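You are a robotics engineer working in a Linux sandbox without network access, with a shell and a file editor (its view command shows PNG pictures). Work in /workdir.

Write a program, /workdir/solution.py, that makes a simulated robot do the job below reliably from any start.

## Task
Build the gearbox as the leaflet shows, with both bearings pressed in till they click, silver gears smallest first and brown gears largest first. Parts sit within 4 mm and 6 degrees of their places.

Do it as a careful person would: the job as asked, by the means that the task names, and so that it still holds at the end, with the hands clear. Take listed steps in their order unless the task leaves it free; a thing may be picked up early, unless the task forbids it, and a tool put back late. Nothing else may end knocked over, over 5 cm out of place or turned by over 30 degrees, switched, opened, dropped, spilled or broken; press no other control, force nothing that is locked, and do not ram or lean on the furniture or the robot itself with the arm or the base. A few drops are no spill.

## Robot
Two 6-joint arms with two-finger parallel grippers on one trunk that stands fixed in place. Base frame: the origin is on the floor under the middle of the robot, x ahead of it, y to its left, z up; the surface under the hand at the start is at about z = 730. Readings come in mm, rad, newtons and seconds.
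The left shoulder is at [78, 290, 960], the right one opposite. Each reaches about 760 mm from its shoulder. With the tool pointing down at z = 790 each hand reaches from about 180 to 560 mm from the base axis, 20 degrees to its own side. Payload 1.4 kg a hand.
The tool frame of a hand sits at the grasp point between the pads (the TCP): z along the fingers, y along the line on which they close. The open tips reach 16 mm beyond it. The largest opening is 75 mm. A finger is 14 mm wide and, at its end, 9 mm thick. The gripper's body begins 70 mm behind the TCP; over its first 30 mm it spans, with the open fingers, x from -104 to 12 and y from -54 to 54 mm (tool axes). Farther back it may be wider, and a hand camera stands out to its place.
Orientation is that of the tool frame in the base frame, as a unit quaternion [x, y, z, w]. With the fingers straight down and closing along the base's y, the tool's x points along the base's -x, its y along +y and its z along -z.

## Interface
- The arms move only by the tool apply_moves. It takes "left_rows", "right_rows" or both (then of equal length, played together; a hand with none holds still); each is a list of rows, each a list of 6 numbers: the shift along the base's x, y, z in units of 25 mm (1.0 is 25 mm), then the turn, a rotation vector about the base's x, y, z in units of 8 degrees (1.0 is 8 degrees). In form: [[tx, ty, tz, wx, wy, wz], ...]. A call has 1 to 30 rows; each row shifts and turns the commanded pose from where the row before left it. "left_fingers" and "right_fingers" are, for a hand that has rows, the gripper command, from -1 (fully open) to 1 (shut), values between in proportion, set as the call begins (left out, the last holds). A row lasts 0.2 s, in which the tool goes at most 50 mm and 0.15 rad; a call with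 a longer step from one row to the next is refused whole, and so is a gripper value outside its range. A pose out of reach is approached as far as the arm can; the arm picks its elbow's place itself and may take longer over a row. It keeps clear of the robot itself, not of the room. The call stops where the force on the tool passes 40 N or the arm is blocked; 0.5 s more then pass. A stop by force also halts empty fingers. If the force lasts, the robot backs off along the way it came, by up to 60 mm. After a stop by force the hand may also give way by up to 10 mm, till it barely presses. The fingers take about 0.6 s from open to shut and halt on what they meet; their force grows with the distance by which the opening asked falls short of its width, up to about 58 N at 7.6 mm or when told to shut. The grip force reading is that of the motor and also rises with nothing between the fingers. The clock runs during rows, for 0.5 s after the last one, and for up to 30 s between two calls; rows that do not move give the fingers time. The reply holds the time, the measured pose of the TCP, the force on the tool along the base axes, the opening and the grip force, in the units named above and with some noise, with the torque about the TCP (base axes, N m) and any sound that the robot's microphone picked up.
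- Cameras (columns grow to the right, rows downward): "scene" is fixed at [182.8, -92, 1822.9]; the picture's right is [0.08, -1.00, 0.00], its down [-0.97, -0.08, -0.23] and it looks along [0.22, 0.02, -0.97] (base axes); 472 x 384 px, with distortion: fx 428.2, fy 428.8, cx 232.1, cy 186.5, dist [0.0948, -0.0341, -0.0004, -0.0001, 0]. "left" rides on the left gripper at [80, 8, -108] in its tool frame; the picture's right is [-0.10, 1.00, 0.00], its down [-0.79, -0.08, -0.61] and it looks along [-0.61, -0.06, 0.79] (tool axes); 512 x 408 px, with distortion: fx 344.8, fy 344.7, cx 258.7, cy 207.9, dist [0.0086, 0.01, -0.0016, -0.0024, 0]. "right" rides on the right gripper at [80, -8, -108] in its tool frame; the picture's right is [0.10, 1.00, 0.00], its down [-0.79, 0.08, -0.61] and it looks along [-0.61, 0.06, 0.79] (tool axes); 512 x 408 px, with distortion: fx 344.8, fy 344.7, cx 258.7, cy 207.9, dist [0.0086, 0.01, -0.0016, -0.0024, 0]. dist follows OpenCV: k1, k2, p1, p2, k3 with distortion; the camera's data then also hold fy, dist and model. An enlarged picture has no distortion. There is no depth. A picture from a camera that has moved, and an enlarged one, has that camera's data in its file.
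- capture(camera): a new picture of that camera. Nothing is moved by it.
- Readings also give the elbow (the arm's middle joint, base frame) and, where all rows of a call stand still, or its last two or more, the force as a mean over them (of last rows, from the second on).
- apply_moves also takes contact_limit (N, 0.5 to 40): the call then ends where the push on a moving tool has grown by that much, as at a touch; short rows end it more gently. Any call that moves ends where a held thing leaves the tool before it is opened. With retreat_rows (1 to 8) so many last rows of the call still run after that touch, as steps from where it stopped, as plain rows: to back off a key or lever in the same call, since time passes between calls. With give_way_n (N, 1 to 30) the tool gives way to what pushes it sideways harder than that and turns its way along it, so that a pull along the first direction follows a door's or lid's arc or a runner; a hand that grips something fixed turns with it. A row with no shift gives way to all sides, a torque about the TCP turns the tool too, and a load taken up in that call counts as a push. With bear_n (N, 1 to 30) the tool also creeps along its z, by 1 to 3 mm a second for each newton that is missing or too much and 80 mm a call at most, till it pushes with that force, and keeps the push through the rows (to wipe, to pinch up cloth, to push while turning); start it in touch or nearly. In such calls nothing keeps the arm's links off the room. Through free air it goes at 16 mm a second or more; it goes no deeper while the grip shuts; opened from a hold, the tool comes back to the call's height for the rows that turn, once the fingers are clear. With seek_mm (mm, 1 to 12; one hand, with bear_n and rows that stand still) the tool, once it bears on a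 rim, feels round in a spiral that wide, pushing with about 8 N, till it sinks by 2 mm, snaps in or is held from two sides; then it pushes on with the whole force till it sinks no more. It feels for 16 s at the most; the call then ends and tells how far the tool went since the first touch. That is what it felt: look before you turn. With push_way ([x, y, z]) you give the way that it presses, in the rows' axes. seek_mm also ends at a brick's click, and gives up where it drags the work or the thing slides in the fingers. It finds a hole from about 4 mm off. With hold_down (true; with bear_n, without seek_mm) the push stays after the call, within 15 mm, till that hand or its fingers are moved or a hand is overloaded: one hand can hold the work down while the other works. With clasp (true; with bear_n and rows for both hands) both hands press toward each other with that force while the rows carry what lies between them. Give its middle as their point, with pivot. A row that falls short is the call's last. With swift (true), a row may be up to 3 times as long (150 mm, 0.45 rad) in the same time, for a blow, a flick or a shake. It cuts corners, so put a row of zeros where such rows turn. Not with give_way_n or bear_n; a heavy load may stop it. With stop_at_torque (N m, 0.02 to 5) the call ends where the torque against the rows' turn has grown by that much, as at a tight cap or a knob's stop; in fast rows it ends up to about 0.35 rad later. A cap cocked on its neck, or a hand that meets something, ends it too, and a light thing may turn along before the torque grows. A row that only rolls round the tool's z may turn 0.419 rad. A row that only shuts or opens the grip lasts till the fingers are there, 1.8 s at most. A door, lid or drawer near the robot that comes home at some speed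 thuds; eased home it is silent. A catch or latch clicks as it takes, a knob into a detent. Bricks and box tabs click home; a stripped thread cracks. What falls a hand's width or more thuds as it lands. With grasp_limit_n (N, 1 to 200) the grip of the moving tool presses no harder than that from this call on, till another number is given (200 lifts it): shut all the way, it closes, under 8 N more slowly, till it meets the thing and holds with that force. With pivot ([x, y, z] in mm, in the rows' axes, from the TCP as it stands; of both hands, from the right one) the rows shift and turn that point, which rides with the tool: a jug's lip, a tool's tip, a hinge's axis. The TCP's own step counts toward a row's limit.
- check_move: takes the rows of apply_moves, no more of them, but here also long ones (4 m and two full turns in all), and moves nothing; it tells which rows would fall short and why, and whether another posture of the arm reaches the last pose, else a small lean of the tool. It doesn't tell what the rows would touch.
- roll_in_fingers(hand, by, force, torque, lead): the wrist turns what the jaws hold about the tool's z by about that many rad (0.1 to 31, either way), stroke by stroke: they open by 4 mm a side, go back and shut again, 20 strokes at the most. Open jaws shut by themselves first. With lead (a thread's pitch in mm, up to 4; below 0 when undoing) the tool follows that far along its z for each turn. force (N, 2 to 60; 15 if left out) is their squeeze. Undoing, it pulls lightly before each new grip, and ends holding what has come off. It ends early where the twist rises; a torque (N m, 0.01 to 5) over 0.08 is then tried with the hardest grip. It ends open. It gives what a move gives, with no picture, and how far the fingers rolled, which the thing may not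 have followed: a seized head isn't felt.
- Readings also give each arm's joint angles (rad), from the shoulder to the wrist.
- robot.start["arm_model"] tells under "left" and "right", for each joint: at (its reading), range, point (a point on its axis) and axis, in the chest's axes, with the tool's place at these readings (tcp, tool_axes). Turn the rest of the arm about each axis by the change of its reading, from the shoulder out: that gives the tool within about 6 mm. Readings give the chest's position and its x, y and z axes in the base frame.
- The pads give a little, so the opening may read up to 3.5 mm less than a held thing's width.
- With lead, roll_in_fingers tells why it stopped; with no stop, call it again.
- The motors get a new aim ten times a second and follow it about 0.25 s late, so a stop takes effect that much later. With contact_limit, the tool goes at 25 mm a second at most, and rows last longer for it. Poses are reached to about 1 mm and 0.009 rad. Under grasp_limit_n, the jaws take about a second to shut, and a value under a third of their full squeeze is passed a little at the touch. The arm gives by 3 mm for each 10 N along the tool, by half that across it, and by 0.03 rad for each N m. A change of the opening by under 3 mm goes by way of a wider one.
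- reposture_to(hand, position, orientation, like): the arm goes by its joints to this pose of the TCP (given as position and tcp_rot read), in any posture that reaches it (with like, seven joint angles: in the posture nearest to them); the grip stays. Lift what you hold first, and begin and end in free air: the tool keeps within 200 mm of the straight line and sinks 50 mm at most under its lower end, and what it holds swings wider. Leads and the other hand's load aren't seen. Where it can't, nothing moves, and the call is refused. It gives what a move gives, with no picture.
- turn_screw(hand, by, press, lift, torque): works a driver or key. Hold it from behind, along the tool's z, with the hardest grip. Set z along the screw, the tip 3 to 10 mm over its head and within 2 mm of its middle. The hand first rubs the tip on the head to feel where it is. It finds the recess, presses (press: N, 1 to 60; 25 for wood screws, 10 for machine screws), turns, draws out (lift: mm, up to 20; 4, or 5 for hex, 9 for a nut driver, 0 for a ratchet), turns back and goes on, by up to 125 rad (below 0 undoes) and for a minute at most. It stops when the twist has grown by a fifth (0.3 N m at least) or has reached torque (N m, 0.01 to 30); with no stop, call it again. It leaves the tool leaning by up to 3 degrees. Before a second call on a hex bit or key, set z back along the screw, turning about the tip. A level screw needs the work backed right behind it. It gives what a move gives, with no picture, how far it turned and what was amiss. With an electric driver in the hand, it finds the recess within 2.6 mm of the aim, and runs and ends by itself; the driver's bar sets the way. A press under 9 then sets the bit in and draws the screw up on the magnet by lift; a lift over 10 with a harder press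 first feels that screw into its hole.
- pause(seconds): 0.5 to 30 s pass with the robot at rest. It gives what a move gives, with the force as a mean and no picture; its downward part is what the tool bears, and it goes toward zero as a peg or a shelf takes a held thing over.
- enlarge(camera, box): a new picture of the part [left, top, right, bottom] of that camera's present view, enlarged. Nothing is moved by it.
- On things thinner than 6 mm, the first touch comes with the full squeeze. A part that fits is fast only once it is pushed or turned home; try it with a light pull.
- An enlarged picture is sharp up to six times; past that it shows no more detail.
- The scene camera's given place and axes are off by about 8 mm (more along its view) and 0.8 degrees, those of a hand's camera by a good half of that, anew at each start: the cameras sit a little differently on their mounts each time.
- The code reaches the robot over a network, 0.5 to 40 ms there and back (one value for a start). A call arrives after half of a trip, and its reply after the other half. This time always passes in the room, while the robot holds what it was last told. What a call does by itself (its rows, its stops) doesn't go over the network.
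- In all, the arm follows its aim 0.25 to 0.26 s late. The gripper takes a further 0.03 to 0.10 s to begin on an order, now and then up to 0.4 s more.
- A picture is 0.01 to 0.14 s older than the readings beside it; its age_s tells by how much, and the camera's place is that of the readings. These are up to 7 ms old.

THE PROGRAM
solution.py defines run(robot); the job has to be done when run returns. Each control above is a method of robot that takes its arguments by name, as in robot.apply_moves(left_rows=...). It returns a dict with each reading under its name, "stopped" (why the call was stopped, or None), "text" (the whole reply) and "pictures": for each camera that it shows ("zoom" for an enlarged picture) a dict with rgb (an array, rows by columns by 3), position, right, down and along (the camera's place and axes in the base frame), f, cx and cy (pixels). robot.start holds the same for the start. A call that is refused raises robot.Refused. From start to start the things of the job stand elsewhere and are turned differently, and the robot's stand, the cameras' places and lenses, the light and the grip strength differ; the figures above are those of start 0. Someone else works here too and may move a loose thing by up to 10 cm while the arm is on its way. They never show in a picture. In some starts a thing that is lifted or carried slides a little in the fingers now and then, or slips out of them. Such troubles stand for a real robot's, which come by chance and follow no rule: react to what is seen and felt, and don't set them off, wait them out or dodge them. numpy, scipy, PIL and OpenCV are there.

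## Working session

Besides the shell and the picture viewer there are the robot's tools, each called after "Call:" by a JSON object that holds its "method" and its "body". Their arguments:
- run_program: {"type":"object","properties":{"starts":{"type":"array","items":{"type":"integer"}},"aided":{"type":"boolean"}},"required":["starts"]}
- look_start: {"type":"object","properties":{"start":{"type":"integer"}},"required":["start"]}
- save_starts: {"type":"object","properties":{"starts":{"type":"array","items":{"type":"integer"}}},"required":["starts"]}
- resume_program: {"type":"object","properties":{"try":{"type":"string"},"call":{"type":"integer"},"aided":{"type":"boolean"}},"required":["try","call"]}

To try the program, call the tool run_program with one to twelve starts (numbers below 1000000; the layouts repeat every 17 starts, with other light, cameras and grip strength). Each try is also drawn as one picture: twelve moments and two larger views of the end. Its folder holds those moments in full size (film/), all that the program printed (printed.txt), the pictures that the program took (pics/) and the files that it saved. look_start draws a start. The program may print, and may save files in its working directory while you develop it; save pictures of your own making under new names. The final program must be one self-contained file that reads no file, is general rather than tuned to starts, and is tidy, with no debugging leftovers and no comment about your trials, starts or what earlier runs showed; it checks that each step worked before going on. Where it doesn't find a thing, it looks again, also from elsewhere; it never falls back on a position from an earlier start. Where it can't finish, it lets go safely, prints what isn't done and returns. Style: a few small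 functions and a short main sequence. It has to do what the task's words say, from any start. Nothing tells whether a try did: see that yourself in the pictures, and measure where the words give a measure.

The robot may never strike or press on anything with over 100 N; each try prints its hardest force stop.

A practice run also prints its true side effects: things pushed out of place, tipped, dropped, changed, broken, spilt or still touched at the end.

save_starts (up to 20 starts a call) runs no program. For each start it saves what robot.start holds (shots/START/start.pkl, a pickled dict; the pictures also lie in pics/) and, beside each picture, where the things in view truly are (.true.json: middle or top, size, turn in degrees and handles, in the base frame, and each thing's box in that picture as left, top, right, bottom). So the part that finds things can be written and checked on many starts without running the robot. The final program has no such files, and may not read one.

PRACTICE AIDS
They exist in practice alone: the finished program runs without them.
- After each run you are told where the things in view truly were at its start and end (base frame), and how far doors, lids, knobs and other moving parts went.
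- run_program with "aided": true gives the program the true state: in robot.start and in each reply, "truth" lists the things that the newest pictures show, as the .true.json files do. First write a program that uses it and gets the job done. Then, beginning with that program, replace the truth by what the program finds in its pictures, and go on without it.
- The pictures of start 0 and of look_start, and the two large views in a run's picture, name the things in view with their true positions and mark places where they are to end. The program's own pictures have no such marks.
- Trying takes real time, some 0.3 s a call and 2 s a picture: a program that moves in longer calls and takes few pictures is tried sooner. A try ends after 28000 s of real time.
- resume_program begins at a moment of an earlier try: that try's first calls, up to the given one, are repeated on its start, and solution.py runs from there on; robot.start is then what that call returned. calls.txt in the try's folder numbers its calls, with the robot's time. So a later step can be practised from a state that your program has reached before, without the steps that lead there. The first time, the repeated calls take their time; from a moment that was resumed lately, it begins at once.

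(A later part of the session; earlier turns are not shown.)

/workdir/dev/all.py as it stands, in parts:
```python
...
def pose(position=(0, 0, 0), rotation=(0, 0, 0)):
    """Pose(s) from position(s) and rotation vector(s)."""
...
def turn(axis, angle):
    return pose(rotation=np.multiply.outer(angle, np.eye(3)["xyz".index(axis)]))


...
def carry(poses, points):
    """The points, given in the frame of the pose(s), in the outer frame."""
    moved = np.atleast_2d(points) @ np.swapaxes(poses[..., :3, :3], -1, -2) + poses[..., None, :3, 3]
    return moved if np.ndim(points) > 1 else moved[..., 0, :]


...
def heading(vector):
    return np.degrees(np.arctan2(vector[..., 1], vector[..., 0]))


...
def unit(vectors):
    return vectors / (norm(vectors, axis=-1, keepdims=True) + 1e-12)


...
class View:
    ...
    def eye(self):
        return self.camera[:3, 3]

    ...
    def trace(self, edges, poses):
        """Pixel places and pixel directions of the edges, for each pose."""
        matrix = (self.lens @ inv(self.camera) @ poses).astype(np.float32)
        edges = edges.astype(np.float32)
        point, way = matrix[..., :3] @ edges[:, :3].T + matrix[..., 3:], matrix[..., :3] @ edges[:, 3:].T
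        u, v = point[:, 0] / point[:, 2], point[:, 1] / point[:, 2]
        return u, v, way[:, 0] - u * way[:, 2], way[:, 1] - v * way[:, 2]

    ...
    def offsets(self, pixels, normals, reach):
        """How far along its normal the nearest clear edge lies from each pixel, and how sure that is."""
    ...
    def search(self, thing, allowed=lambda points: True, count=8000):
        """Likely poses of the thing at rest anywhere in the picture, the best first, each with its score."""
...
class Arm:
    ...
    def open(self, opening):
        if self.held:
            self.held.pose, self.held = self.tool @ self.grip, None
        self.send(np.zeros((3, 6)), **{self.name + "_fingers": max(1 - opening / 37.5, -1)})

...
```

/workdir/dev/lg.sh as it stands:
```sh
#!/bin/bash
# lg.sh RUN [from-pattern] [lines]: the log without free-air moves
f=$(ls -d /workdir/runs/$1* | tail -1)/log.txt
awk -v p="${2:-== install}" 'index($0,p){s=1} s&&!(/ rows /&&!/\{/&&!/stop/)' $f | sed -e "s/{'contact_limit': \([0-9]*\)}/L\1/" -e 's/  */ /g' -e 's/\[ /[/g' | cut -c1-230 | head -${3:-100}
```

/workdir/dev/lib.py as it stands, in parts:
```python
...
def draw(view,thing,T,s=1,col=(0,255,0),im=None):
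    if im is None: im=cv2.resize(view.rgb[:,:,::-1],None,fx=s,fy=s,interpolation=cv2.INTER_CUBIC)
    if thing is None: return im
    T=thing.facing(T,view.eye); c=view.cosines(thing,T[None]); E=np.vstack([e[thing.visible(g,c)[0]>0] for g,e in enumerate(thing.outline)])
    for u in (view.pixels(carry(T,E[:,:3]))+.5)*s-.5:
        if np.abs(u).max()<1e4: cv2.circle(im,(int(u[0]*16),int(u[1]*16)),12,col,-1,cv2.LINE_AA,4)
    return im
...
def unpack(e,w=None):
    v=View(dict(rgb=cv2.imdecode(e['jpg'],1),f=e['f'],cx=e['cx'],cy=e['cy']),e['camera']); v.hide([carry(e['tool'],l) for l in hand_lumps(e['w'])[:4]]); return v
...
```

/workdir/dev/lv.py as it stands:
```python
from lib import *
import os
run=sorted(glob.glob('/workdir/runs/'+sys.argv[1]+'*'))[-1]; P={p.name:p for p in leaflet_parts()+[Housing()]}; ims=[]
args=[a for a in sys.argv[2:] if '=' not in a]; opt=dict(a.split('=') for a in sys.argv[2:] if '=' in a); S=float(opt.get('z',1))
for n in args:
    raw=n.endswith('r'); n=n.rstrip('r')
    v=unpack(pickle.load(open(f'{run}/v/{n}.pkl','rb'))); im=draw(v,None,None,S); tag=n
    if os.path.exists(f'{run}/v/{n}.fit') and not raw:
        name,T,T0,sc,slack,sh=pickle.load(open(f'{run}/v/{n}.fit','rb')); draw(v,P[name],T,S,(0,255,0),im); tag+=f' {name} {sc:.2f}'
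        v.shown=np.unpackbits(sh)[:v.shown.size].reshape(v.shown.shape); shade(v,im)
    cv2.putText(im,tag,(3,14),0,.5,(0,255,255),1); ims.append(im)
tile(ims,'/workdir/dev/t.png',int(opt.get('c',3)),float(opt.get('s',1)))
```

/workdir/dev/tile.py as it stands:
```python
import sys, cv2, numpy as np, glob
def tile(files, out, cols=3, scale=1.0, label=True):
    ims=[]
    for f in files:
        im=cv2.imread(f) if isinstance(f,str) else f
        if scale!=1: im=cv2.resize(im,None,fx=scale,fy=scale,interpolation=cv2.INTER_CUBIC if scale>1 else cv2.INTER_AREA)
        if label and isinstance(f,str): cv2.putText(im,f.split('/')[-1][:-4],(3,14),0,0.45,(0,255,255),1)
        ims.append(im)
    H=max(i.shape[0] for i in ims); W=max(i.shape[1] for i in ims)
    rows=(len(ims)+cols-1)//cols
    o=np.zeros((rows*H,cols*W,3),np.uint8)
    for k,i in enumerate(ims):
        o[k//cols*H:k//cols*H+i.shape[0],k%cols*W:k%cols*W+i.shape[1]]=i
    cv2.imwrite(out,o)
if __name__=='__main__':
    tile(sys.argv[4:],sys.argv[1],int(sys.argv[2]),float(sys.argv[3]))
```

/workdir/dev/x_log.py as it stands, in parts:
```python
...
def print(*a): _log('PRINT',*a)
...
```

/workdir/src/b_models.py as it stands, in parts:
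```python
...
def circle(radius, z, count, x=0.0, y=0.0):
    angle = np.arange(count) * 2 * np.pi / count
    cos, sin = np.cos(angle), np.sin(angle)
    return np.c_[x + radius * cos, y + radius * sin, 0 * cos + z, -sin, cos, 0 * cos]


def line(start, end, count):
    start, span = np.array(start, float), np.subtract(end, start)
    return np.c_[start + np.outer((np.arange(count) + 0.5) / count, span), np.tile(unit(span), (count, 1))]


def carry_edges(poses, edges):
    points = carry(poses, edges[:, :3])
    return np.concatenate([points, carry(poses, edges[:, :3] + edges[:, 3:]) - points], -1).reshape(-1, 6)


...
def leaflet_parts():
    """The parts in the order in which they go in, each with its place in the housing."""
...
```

View /workdir/runs/021_start0/film.png

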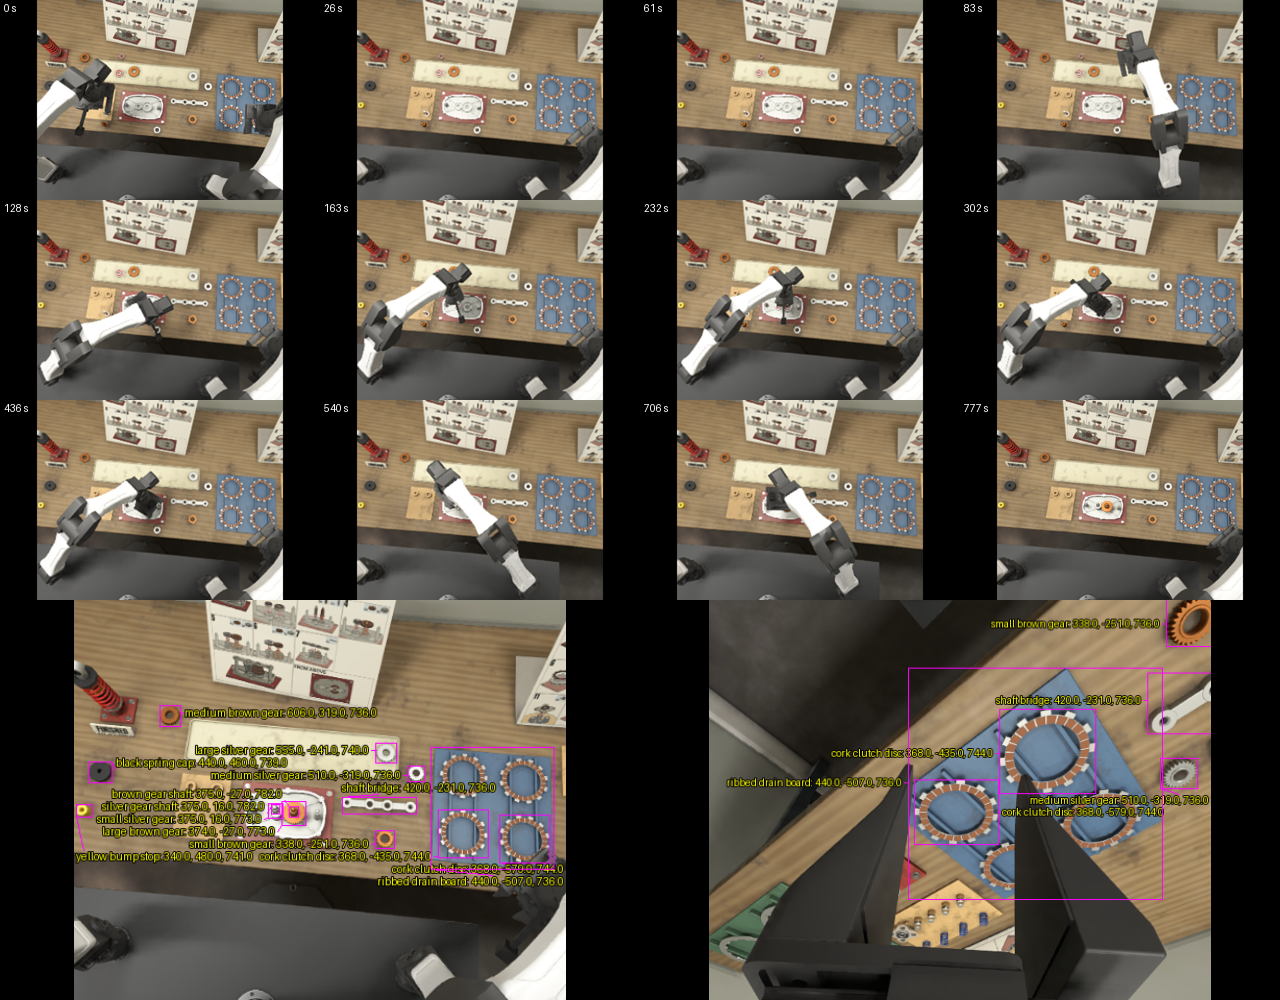

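```bash
cd /workdir && dev/lg.sh 021_start0 "== pick large brown" 110
```

```text
 381.1 == pick large brown gear calls 282
 381.1 plan large brown gear cost 16.5 left slant 25 off 3 pitch 24 head -49 at [559.8 51.1 737. ]
 390.4 l rows 3 [0. 0. 0. 0. 0. 0.] {'left_fingers': -0.792} -> [538.2 80.6 866.1] F [-0.3 0.2 -0.2] w 67.5 s0.00 
 390.4 see#123 large brown gear 0.80 c1.0 [565.5 52.6 737.2] d [5.7 1.5 0.2] tilt 0.3
 390.4 plan large brown gear cost 13.2 left slant 25 off 3 pitch 25 head -60 at [565.5 52.6 736.5]
 393.5 see#125 large brown gear 0.81 c1.0 [563.1 52.1 737.1] d [-2.4 -0.5 0.6] tilt 0.4
 400.5 l rows 22 [6.6 -28.3 -90.6 -0.6 0.6 -1.4] L14 -> [558.4 55.2 767.6] F [-5. 3.1 1.8] w 67.5 s0.33 
 400.5 see#126 large brown gear 0.73 c1.0 [562.3 46.3 736.1] d [-0.9 -5.8 -1. ] tilt 0.3
 401.4 l rows 1 [1.3 -3.1 -0. -0.1 -0.6 0.5] L14 -> [559.1 49.3 767.2] F [-5. 2.8 0.8] w 67.5 s0.35 
 401.4 see#127 large brown gear 0.70 c1.0 [561.1 47.8 737.2] d [-1.1 1.5 1.1] tilt 0.3
 401.4 steer off 1.32
 403.0 l rows 4 [0.8 0.9 -16.1 0. 0. -0. ] L14 -> [558.8 49.7 751.2] F [-4.9 2.1 1.5] w 67.4 s0.33 
 403.0 see#128 large brown gear 0.70 c1.0 [561.6 47.5 737.1] d [0.6 -0.3 -0.1] tilt 0.2
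 404.9 l rows 5 [0. 0. 0. 0. 0. 0.] {'left_fingers': 1} -> [560.1 50. 750.5] F [1.8 -0.9 3.9] w 52.3 s0.32 
 409.3 == deliver left large brown gear calls 300
 409.3 see#129 large brown gear 0.67 c1.0 [537.5 63.6 851.9] d [-0.6 0.5 -0.1] tilt 1.1
 409.3 hold large brown gear [4.1 -0.4 15.3] slant 24.8 side -0.0 w 52.3
 409.3 == place left large brown gear calls 301
 415.5 see#130 housing 0.82 c1.0 [375.1 -18. 750.7] d [-1.3 -1.3 0.7] tilt 0.4
 415.5 err [3.9 3.9 73.9] tilt 0.8
 417.6 l rows 2 [-4. -3.7 -6. -0.8 -0.3 -0.1] L14 -> [377.3 -31.6 855.1] F [2.9 -2.5 -1.4] w 52.3 s0.00 
 417.6 see#131 large brown gear 0.65 c1.0 [373.1 -34.1 841.8] d [0.1 -0.1 -0. ] tilt 0.7
 417.6 hold large brown gear [4.1 -0.3 15.4] slant 24.8 side -0.0 w 52.3
 417.6 see#132 housing 0.79 c1.0 [375. -16.3 750.4] d [-1.4 0.4 0.4] tilt 0.3
 417.6 err [-1.7 2.7 67.9] tilt 0.8
 419.1 l rows 2 [1.3 -1.9 -4. -0.6 -0.2 0.3] L14 -> [377.6 -36.2 850.1] F [2.5 -2.8 -2.8] w 52.3 s0.00 
 419.1 see#133 housing 0.82 c1.0 [377.7 -18.2 749.8] d [1.2 -1.5 -0.2] tilt 0.2
 419.1 err [-2. 0.8 62.7] tilt 0.2
 420.1 l rows 1 [1.6 -0.6 -0. -0.1 -0.1 0.2] L14 -> [379.1 -39.6 851.5] F [-1.6 2. -2.8] w 52.3 s0.00 
 420.1 see#134 housing 0.79 c1.0 [375.7 -14.9 749.6] d [-0.7 1.8 -0.4] tilt 0.3
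 420.1 err [0.7 -2.1 64.7] tilt 0.6
 421.1 l rows 1 [-0.5 1.5 -1.3 0.4 0.3 0.2] L14 -> [379.2 -38.3 852.1] F [3.1 -1.8 -1.8] w 52.3 s0.00 
 421.1 see#135 housing 0.79 c1.0 [377. -17.1 748.8] d [0.5 -0.5 -1.2] tilt 0.0
 421.1 err [0.7 -2. 64.8] tilt 0.5
 422.2 l rows 1 [-0.5 1.5 -1.4 0.3 0.3 0.1] L14 -> [377.1 -36.7 852.1] F [-1.7 1.3 -1.5] w 52.3 s0.00 
 422.2 see#136 housing 0.78 c1.0 [377. -17.6 750.1] d [0.5 -0.9 0.1] tilt 0.1
 422.2 err [-1.8 -0.2 62.6] tilt 0.1
 423.2 l rows 1 [1.4 0.2 0. -0. -0.1 -0.2] L14 -> [378.4 -36.8 853.9] F [-2.2 1.2 -0.9] w 52.3 s0.00 
 423.2 see#137 housing 0.81 c1.0 [377.5 -14.3 750.3] d [1. 2.3 0.3] tilt 0.0
 423.2 err [1.1 -2.7 65.6] tilt 0.5
 424.3 l rows 1 [-0.8 2. -2.1 0.3 0.2 -0.3] L14 -> [377.7 -38.2 851.7] F [-3.7 2.5 -1.8] w 52.3 s0.00 
 424.3 see#138 housing 0.77 c1.0 [376. -15.7 750. ] d [-0.5 1. -0. ] tilt 0.2
 424.3 err [0.3 -1.2 63.6] tilt 0.2
 424.3 steer off 1.25
 427.1 l rows 16 [0. 0. -68. -0. -0. 0.] L15 -> [375.1 -37.1 826.5] F [0.9 1.6 3.1] w 52.3 s0.00 STOP the force on the tool changed by heard: pop
 427.1 see#139 housing 0.71 c1.0 [373.8 -19.7 750.5] d [-2.7 -3. 0.5] tilt 0.6
 427.1 err [-1.1 0.3 38.3] tilt 2.0
 436.3 l rows 10 [0. 0. 0. 0. 0. 0.] {'bear_n': 15, 'push_way': [0, 0, -1], 'seek_mm': 6} -> [376.4 -39.1 786.1] F [-2.1 1.9 2.8] w 52.3 s0.00 STOP it sank and bears again, or is h the left tool went since the first touch: [-1.4, 
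 436.3 see#140 housing 0.63 c1.0 [376.9 -17.4 750. ] d [0.5 -0.8 -0. ] tilt 0.3
 436.3 err [-1.9 -2. -2. ] tilt 2.0
 439.6 l rows 3 [0. 0. 0. 0. 0. 0.] {'left_fingers': -0.6320000000000001} -> [376.9 -35.4 784.8] F [2.4 -2.8 -0.6] w 61.2 s0.00 
 443.0 == make_fast large brown gear calls 327
 443.0 == inspect large brown gear calls 327
 443.0 see#141 housing 0.68 c1.0 [378.4 -13.2 750.8] d [1.9 3.5 0.8] tilt 0.4
 443.0 see#142 large brown gear 0.61 c1.0 [375.5 -39.6 771.5] d [0.5 0.6 0. ] tilt 0.4
 443.0 MISFIT large brown gear True [-1.3 -1.3 -2. ] 0.0
 443.0 == pick small silver gear calls 329
 443.0 plan small silver gear cost 16.1 right slant 0 off 0 pitch 0 head -41 at [273.8 -99.8 736.5]
 465.7 r rows 3 [0. 0. 0. 0. 0. 0.] {'right_fingers': -0.19466666666666654} -> [271.7 -100.7 857. ] F [-1.6 -2. 0.3] w 45.4 s0.00 
 465.7 see#143 housing 0.86 c1.0 [375.4 -16.4 749.9] d [-1. 0.3 -0.1] tilt 0.8
 465.7 see#144 small silver gear 0.88 c1.0 [275. -97.7 729.8] d [1.2 2.1 -6.7] tilt 0.4
 465.7 plan small silver gear cost 17.3 right slant 5 off 1 pitch 5 head -31 at [275. -97.8 729.8]
 471.0 see#146 small silver gear 0.87 c1.0 [277.8 -99.4 729.3] d [2.8 -1.7 -0.5] tilt 0.7
 478.0 r rows 22 [9. -6.8 -94.3 -1. -0.2 1.1] L14 -> [276.6 -98.1 764.9] F [-0.1 0.1 0.9] w 45.4 s0.35 
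 478.0 see#147 small silver gear 0.72 c1.0 [277.6 -99.5 730.9] d [-0.1 -0.1 1.6] tilt 0.7
 478.0 steer off 1.89
 479.8 r rows 5 [-1.5 1.2 -18.3 -0. -0. 0. ] L14 -> [276.1 -97.4 747.6] F [-0.2 -1.2 0.4] w 45.4 s0.38 
 479.8 see#148 small silver gear 0.72 c1.0 [274.6 -97.5 731. ] d [-2.9 2.1 0.1] tilt 0.8
 481.7 r rows 5 [0. 0. 0. 0. 0. 0.] {'right_fingers': 1} -> [274.8 -97.2 746.5] F [0.9 -1.3 3.6] w 29.1 s0.44 
 485.9 == deliver right small silver gear calls 349
 485.9 see#149 small silver gear 0.60 c1.0 [274.5 -97.4 848.9] d [0.4 0.2 1.1] tilt 1.0
 485.9 hold small silver gear [2.7 0.3 15.1] slant 5.0 side -0.0 w 29.1
 485.9 == place right small silver gear calls 350
 493.1 see#150 housing 0.76 c1.0 [376.2 -17.9 751.1] d [-0.3 -1.2 1.1] tilt 0.7
 493.1 err [1.7 -1.3 76.8] tilt 3.7
 495.4 r rows 3 [-0.9 2.3 -8.8 -2.8 2.4 1.2] L14 -> [376.2 4. 856.2] F [-2.3 -3.9 -1.4] w 29.1 s0.00 
 495.4 see#151 small silver gear 0.54 c1.0 [376.2 6.3 841.4] d [-0.1 -0.1 0.1] tilt 0.5
 495.4 hold small silver gear [2.8 0.3 15. ] slant 5.0 side -0.0 w 29.1
 495.4 see#152 housing 0.75 c1.0 [375.3 -18.6 750. ] d [-1.1 -1.9 0. ] tilt 0.2
 495.4 err [0.9 0.4 67.3] tilt 0.2
 496.5 r rows 1 [-0.7 -0.3 -3.5 -0.1 0.1 -0.3] L14 -> [374.1 2. 852.2] F [-0.4 0.5 0.9] w 29.1 s0.00 
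 496.5 see#153 housing 0.82 c1.0 [378.9 -14.3 749.1] d [2.4 2.4 -0.9] tilt 0.2
 496.5 err [-1.9 -1.7 65.4] tilt 0.6
 497.4 r rows 1 [1.5 1.2 -1.9 0.3 -0.3 -0.3] L14 -> [372.7 2. 853.6] F [-2.4 -3.7 -1.3] w 29.1 s0.00 
 497.4 see#154 housing 0.78 c1.0 [375.1 -17.4 749.8] d [-1.3 -0.7 -0.2] tilt 0.1
 497.4 err [-2. -1.8 63.4] tilt 0.6
 499.2 r rows 1 [1.5 1.3 -0.3 0.3 -0.3 -0.3] L14 -> [376.3 5.8 852.4] F [-1.5 -1.7 -1. ] w 29.1 s0.00 
 499.2 see#155 housing 0.80 c1.0 [376.1 -15.9 751.8] d [-0.3 0.8 1.8] tilt 0.1
 499.2 err [0.5 1.5 62.3] tilt 0.0
 500.2 r rows 1 [-0.4 -1.2 -0. -0. -0. -0.3] L14 -> [377. 5.5 850.7] F [1.8 1.6 -0.6] w 29.1 s0.00 
 500.2 see#156 housing 0.76 c1.0 [376.6 -17.1 750.3] d [0.1 -0.4 0.3] tilt 0.1
 500.2 err [0.7 2.2 62.4] tilt 0.2
 501.1 r rows 1 [-0.5 -1.7 -0. -0.2 0.1 -0.2] L14 -> [375.3 4.3 846.8] F [1.1 0.6 -0.2] w 29.1 s0.00 
 501.1 see#157 housing 0.79 c1.0 [377.5 -16.7 749.5] d [1.1 -0. -0.5] tilt 0.2
 501.1 err [-1.3 -0.2 60.1] tilt 0.4
 501.1 steer off 1.29
 505.1 r rows 16 [0. 0. -68. 0. 0. 0.] L15 -> [374. 4.1 788.1] F [-2.4 -3.2 9.4] w 29.0 s0.00 
 505.1 see#158 housing 0.73 c1.0 [377. -15.9 748.3] d [0.6 0.8 -1.7] tilt 0.2
 505.1 err [-0.5 0.9 2.5] tilt 0.3
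 508.4 r rows 3 [0. 0. 0. 0. 0. 0.] {'right_fingers': -0.03466666666666662} -> [374.6 3.1 793.7] F [1.6 1.7 -0.8] w 39.2 s0.00 
 511.4 == make_fast small silver gear calls 372
 511.4 == inspect small silver gear calls 372
 511.4 see#159 housing 0.75 c1.0 [375.6 -16.7 752.6] d [-0.9 -0. 2.6] tilt 0.3
 511.4 see#160 small silver gear 0.61 c1.0 [376. 6.3 769.3] d [0.1 0.5 -6.7] tilt 0.5
 515.5 see#161 housing 0.72 c1.0 [378.8 -17.1 748.5] d [2.3 -0.5 -1.5] tilt 0.3
 515.5 see#162 small silver gear 0.49 c1.0 [377.7 5.4 769.7] d [1.7 -0.9 0.4] tilt 1.2
 515.5 MISFIT small silver gear False [1.2 0.6 -3.8] 0.0
 515.5 == pick small silver gear calls 378
 515.5 plan small silver gear cost 7.3 right slant 10 off 2 pitch 10 head 69 at [377.7 5.6 769.7]
 522.0 r rows 3 [0. 0. 0. 0. 0. 0.] {'right_fingers': -0.19466666666666654} -> [371.6 -9.2 858.2] F [0.5 0.2 -0.7] w 45.2 s0.00 
```

```bash
cd /workdir && cat dev/lib.py dev/c2.py; python3 dev/lv.py 021_start0 144 144r 160 160r 128 128r z=1.6 c=2 s=0.8
```

```text
import glob, json, pickle, sys, time
src=''.join(open(f).read() for f in sorted(glob.glob('/workdir/src/[a-y]_*.py')))
exec(compile(src,'/workdir/dev/all.py','exec')); open('/workdir/dev/all.py','w').write(src)
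from tile import tile
np.set_printoptions(precision=2,suppress=True,linewidth=200)
cv2.setNumThreads(1)
def camT(p):
    T=np.eye(4); T[:3,:3]=Rotation.from_matrix(np.c_[p['right'],p['down'],p['along']]).as_matrix(); T[:3,3]=p['position']; return T
def loadpic(f):
    p=json.load(open(f[:-4]+'.json')); p['rgb']=cv2.imread(f)[:,:,::-1].copy(); return p
def draw(view,thing,T,s=1,col=(0,255,0),im=None):
    if im is None: im=cv2.resize(view.rgb[:,:,::-1],None,fx=s,fy=s,interpolation=cv2.INTER_CUBIC)
    if thing is None: return im
    T=thing.facing(T,view.eye); c=view.cosines(thing,T[None]); E=np.vstack([e[thing.visible(g,c)[0]>0] for g,e in enumerate(thing.outline)])
    for u in (view.pixels(carry(T,E[:,:3]))+.5)*s-.5:
        if np.abs(u).max()<1e4: cv2.circle(im,(int(u[0]*16),int(u[1]*16)),12,col,-1,cv2.LINE_AA,4)
    return im
def short(n): return n.replace('red-sealed ','').replace('gear shaft','shaft').replace('shaft bridge','bridge')
def unpack(e,w=None):
    v=View(dict(rgb=cv2.imdecode(e['jpg'],1),f=e['f'],cx=e['cx'],cy=e['cy']),e['camera']); v.hide([carry(e['tool'],l) for l in hand_lumps(e['w'])[:4]]); return v
def shade(v,im):
    s=im.shape[1]/v.shown.shape[1]; c=cv2.findContours((v.shown>0).astype(np.uint8),cv2.RETR_LIST,cv2.CHAIN_APPROX_SIMPLE)[0]
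    return cv2.drawContours(im,[(k*s).astype(int) for k in c],-1,(255,128,0),1)
def truth(layout):
    T={}
    for f in glob.glob(f'/workdir/shots/{layout%17}/pics/*.true.json'):
        d=json.load(open(f)); d=d if isinstance(d,list) else d.get('things',d)
        for t in d: T[short(t['name'])]=t
    return T
from lib import *
import re
P={p.name:p for p in leaflet_parts()}; Hs=Housing()
for run in sorted(glob.glob('/workdir/runs/01[5-7]*')):
    L=open(run+'/log.txt').read().split('\n')
    for i,l in enumerate(L):
        m=re.search(r'see#(\d+) ([a-z ]+) (\S+)',l)
        if not m or not('MISFIT' in L[i+1] or m[1]=='260'): continue
        n=int(m[1]); th=P[m[2]]
        v=unpack(pickle.load(open(f'{run}/v/{n}.pkl','rb'))); T=pickle.load(open(f'{run}/v/{n}.fit','rb'))[1]
        c1=pickle.load(open(f'{run}/v/{n-1}.pkl','rb'))['camera']; H=pickle.load(open(f'{run}/v/{n-1}.fit','rb'))[1]@pose((0,0,.9))
        H=v.camera@inv(c1)@H
        if 'gear' in th.name:
            v.hide([np.maximum(carry(H@P[s].seat,l),(-1e4,-1e4,H[2,3]+50)) for s in('silver shaft','brown shaft') for l in P[s].body()[2:]])
        sc,T=v.follow(th,T,3); R=inv(H@th.seat)@T
        print(run[-11:],n,th.name,'%.2f'%sc,carry(R,th.middle)-th.middle,'tilt %.1f'%tilt_of(R))
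```

View /workdir/dev/t.png

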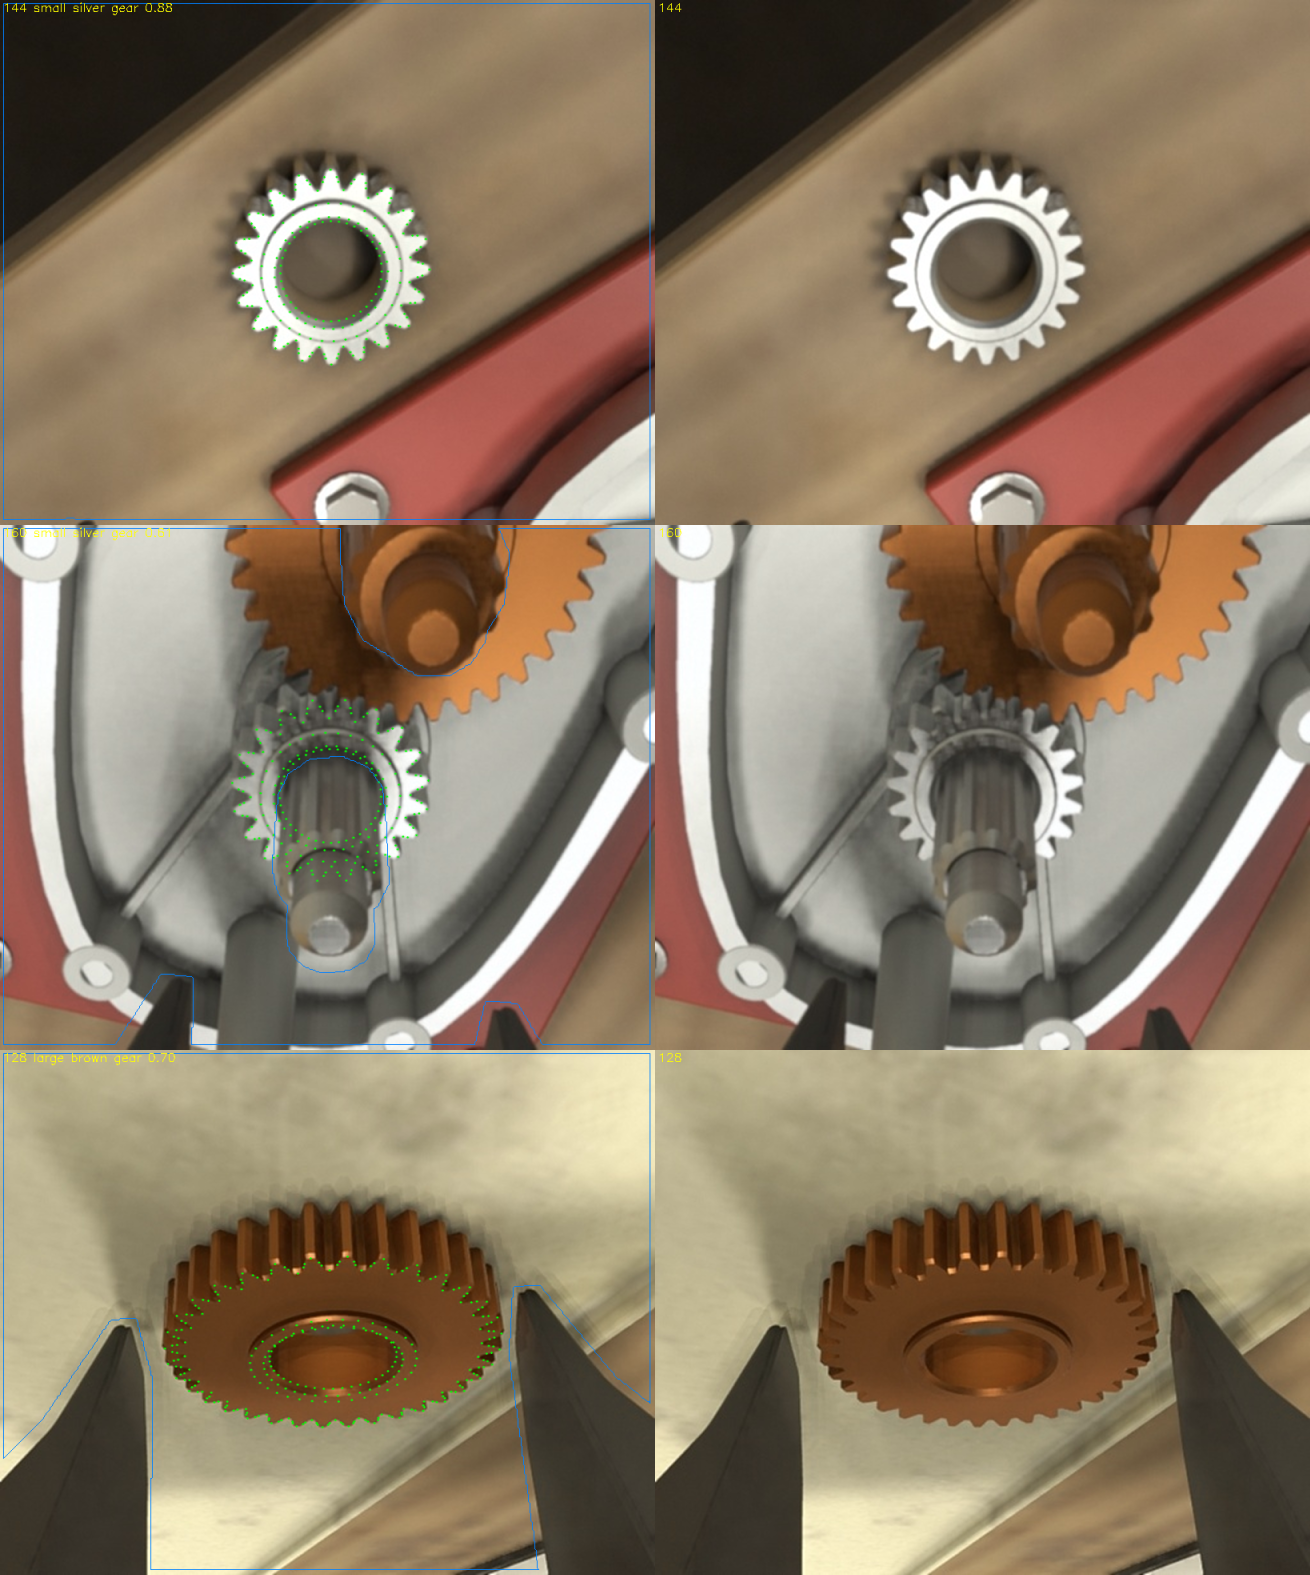

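```bash
cd /workdir/dev && cat > c7.py <<'E'
from lib import *
import re
P={p.name:p for p in leaflet_parts()}
V=[]
for run in sorted(glob.glob('/workdir/runs/0[12]*')):
    if not glob.glob(run+'/v/*.fit') or run.split('/')[-1]<'021': continue
    L=open(run+'/log.txt').read().split('\n')
    for i,l in enumerate(L):
        m=re.search(r'see#(\d+) ([a-z ]+ gear) (\S+) c\S+ \[ *(\S+) +(\S+) +(\S+?) *\]',l)
        if not m or 'housing' not in L[i-1] or float(m[3])<.5: continue
        n=int(m[1]); th=P[m[2]]
        v=unpack(pickle.load(open(f'{run}/v/{n}.pkl','rb'))); F=pickle.load(open(f'{run}/v/{n}.fit','rb')); T=F[1]
        v.shown=np.unpackbits(F[5])[:v.shown.size].reshape(v.shown.shape).astype(np.float32)
        z=T[2,3]; zs=np.array([730,767,780,793]); zt=zs[abs(zs-z-2).argmin()]
        if zt==730 and th.name!='small silver gear': continue
        top=carry(T,(0,0,11.5)); ray=top-v.eye; top=v.eye+ray*(zt+11.5-v.eye[2])/ray[2]
        V.append([v,th,np.r_[top[:2],heading(T[:3,0])],zt,n])
print([(x[4],x[1].name[:9],x[3]) for x in V])
def model(th,g):
    teeth=round((th.radius+.6)/.8); pitch=.8*teeth; bore=10.85 if th.colour=='brown' else 8.85
    root,tip,face,w0,w1,hr,hz,cr,cz,br,bz=g; root+=pitch; tip+=pitch
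    tooth=np.vstack([line((pitch-2,w0*s,face),(pitch+1.2,w1*s,face),4)[1:3] for s in(1,-1)]+[circle(tip,face,1),circle(root,face,2*teeth)[1:2]])
    return np.vstack([carry_edges(turn('z',np.arange(teeth)*360/teeth),tooth),circle(bore+hr,hz,36),circle(bore+cr,cz,36),circle(bore+br,bz,40)])
g=np.array([-2.3,.85,11.5,1.6,.5,3.0,12.5,.75,12.5,-.2,11.5]); g0=g.copy()
def px(x,g,p=None):
    p=x[2] if p is None else p
    u,v,du,dv=(a[0] for a in x[0].trace(model(x[1],g),pose((p[0],p[1],x[3]),(0,0,p[2]))[None])); return np.c_[u,v],unit(np.c_[-dv,du])
for it in range(12):
    N=len(g)+3*len(V); A=np.zeros((N,N)); b=np.zeros(N); res=[]
    for k,x in enumerate(V):
        p,nm=px(x,g); off,w=x[0].offsets(p,nm,2 if it>2 else 3); J=np.zeros((len(p),N))
        for j in range(len(g)): J[:,j]=((px(x,g+.01*np.eye(len(g))[j])[0]-p)*nm).sum(1)/.01
        for j in range(3): J[:,len(g)+3*k+j]=((px(x,g,x[2]+.01*np.eye(3)[j])[0]-p)*nm).sum(1)/.01
        w=w/(1+(off/.7)**2); A+=J.T@(J*w[:,None]); b+=J.T@(w*off); res.append(w.mean())
    pr=np.r_[[5,5,1e6,5,5,5,5,5,5,5,5],np.full(3*len(V),.01)]; b[:len(g)]+=pr[:len(g)]*(g0-g)
    s=np.linalg.solve(A+np.diag(pr),b); g+=s[:len(g)]
    for k,x in enumerate(V): x[2]+=s[len(g)+3*k:][:3]
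    if it%3==2: print(g,np.mean(res))
ims=[]
for x in V[:6]:
    im=draw(x[0],None,None,3); p=(px(x,g)[0]+.5)*3-.5
    for u in p: cv2.circle(im,(int(u[0]*16),int(u[1]*16)),16,(0,255,0),-1,cv2.LINE_AA,4)
    c=p.mean(0).astype(int); ims.append(cv2.getRectSubPix(im,(560,520),tuple(map(float,c))))
tile(ims,'t.png',3,.9)
E
python3 c7.py
```

```text
[(142, 'large bro', np.int64(767)), (144, 'small sil', np.int64(730)), (160, 'small sil', np.int64(767)), (170, 'small sil', np.int64(767)), (174, 'small sil', np.int64(767)), (179, 'small sil', np.int64(767)), (181, 'small sil', np.int64(767)), (183, 'small sil', np.int64(767)), (188, 'small sil', np.int64(767)), (190, 'small sil', np.int64(767)), (199, 'small sil', np.int64(767)), (203, 'small sil', np.int64(767)), (208, 'small sil', np.int64(767)), (210, 'small sil', np.int64(767)), (212, 'small sil', np.int64(767)), (217, 'small sil', np.int64(767)), (219, 'small sil', np.int64(767)), (223, 'small sil', np.int64(767)), (225, 'small sil', np.int64(767)), (229, 'small sil', np.int64(767)), (240, 'small sil', np.int64(767)), (248, 'small sil', np.int64(767))]
[-2.29  0.74 11.5   1.64  0.5   2.84 12.59  0.69 12.89 -0.1  11.29] 0.4059944167375873
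[-2.3   0.73 11.5   1.64  0.5   2.84 12.66  0.7  12.92 -0.05 11.21] 0.4228432110172846
[-2.3   0.73 11.5   1.64  0.5   2.84 12.66  0.7  12.92 -0.02 11.1 ] 0.4236293517534422
[-2.3   0.73 11.5   1.64  0.5   2.84 12.65  0.7  12.92  0.   11.06] 0.4246847533282152
```

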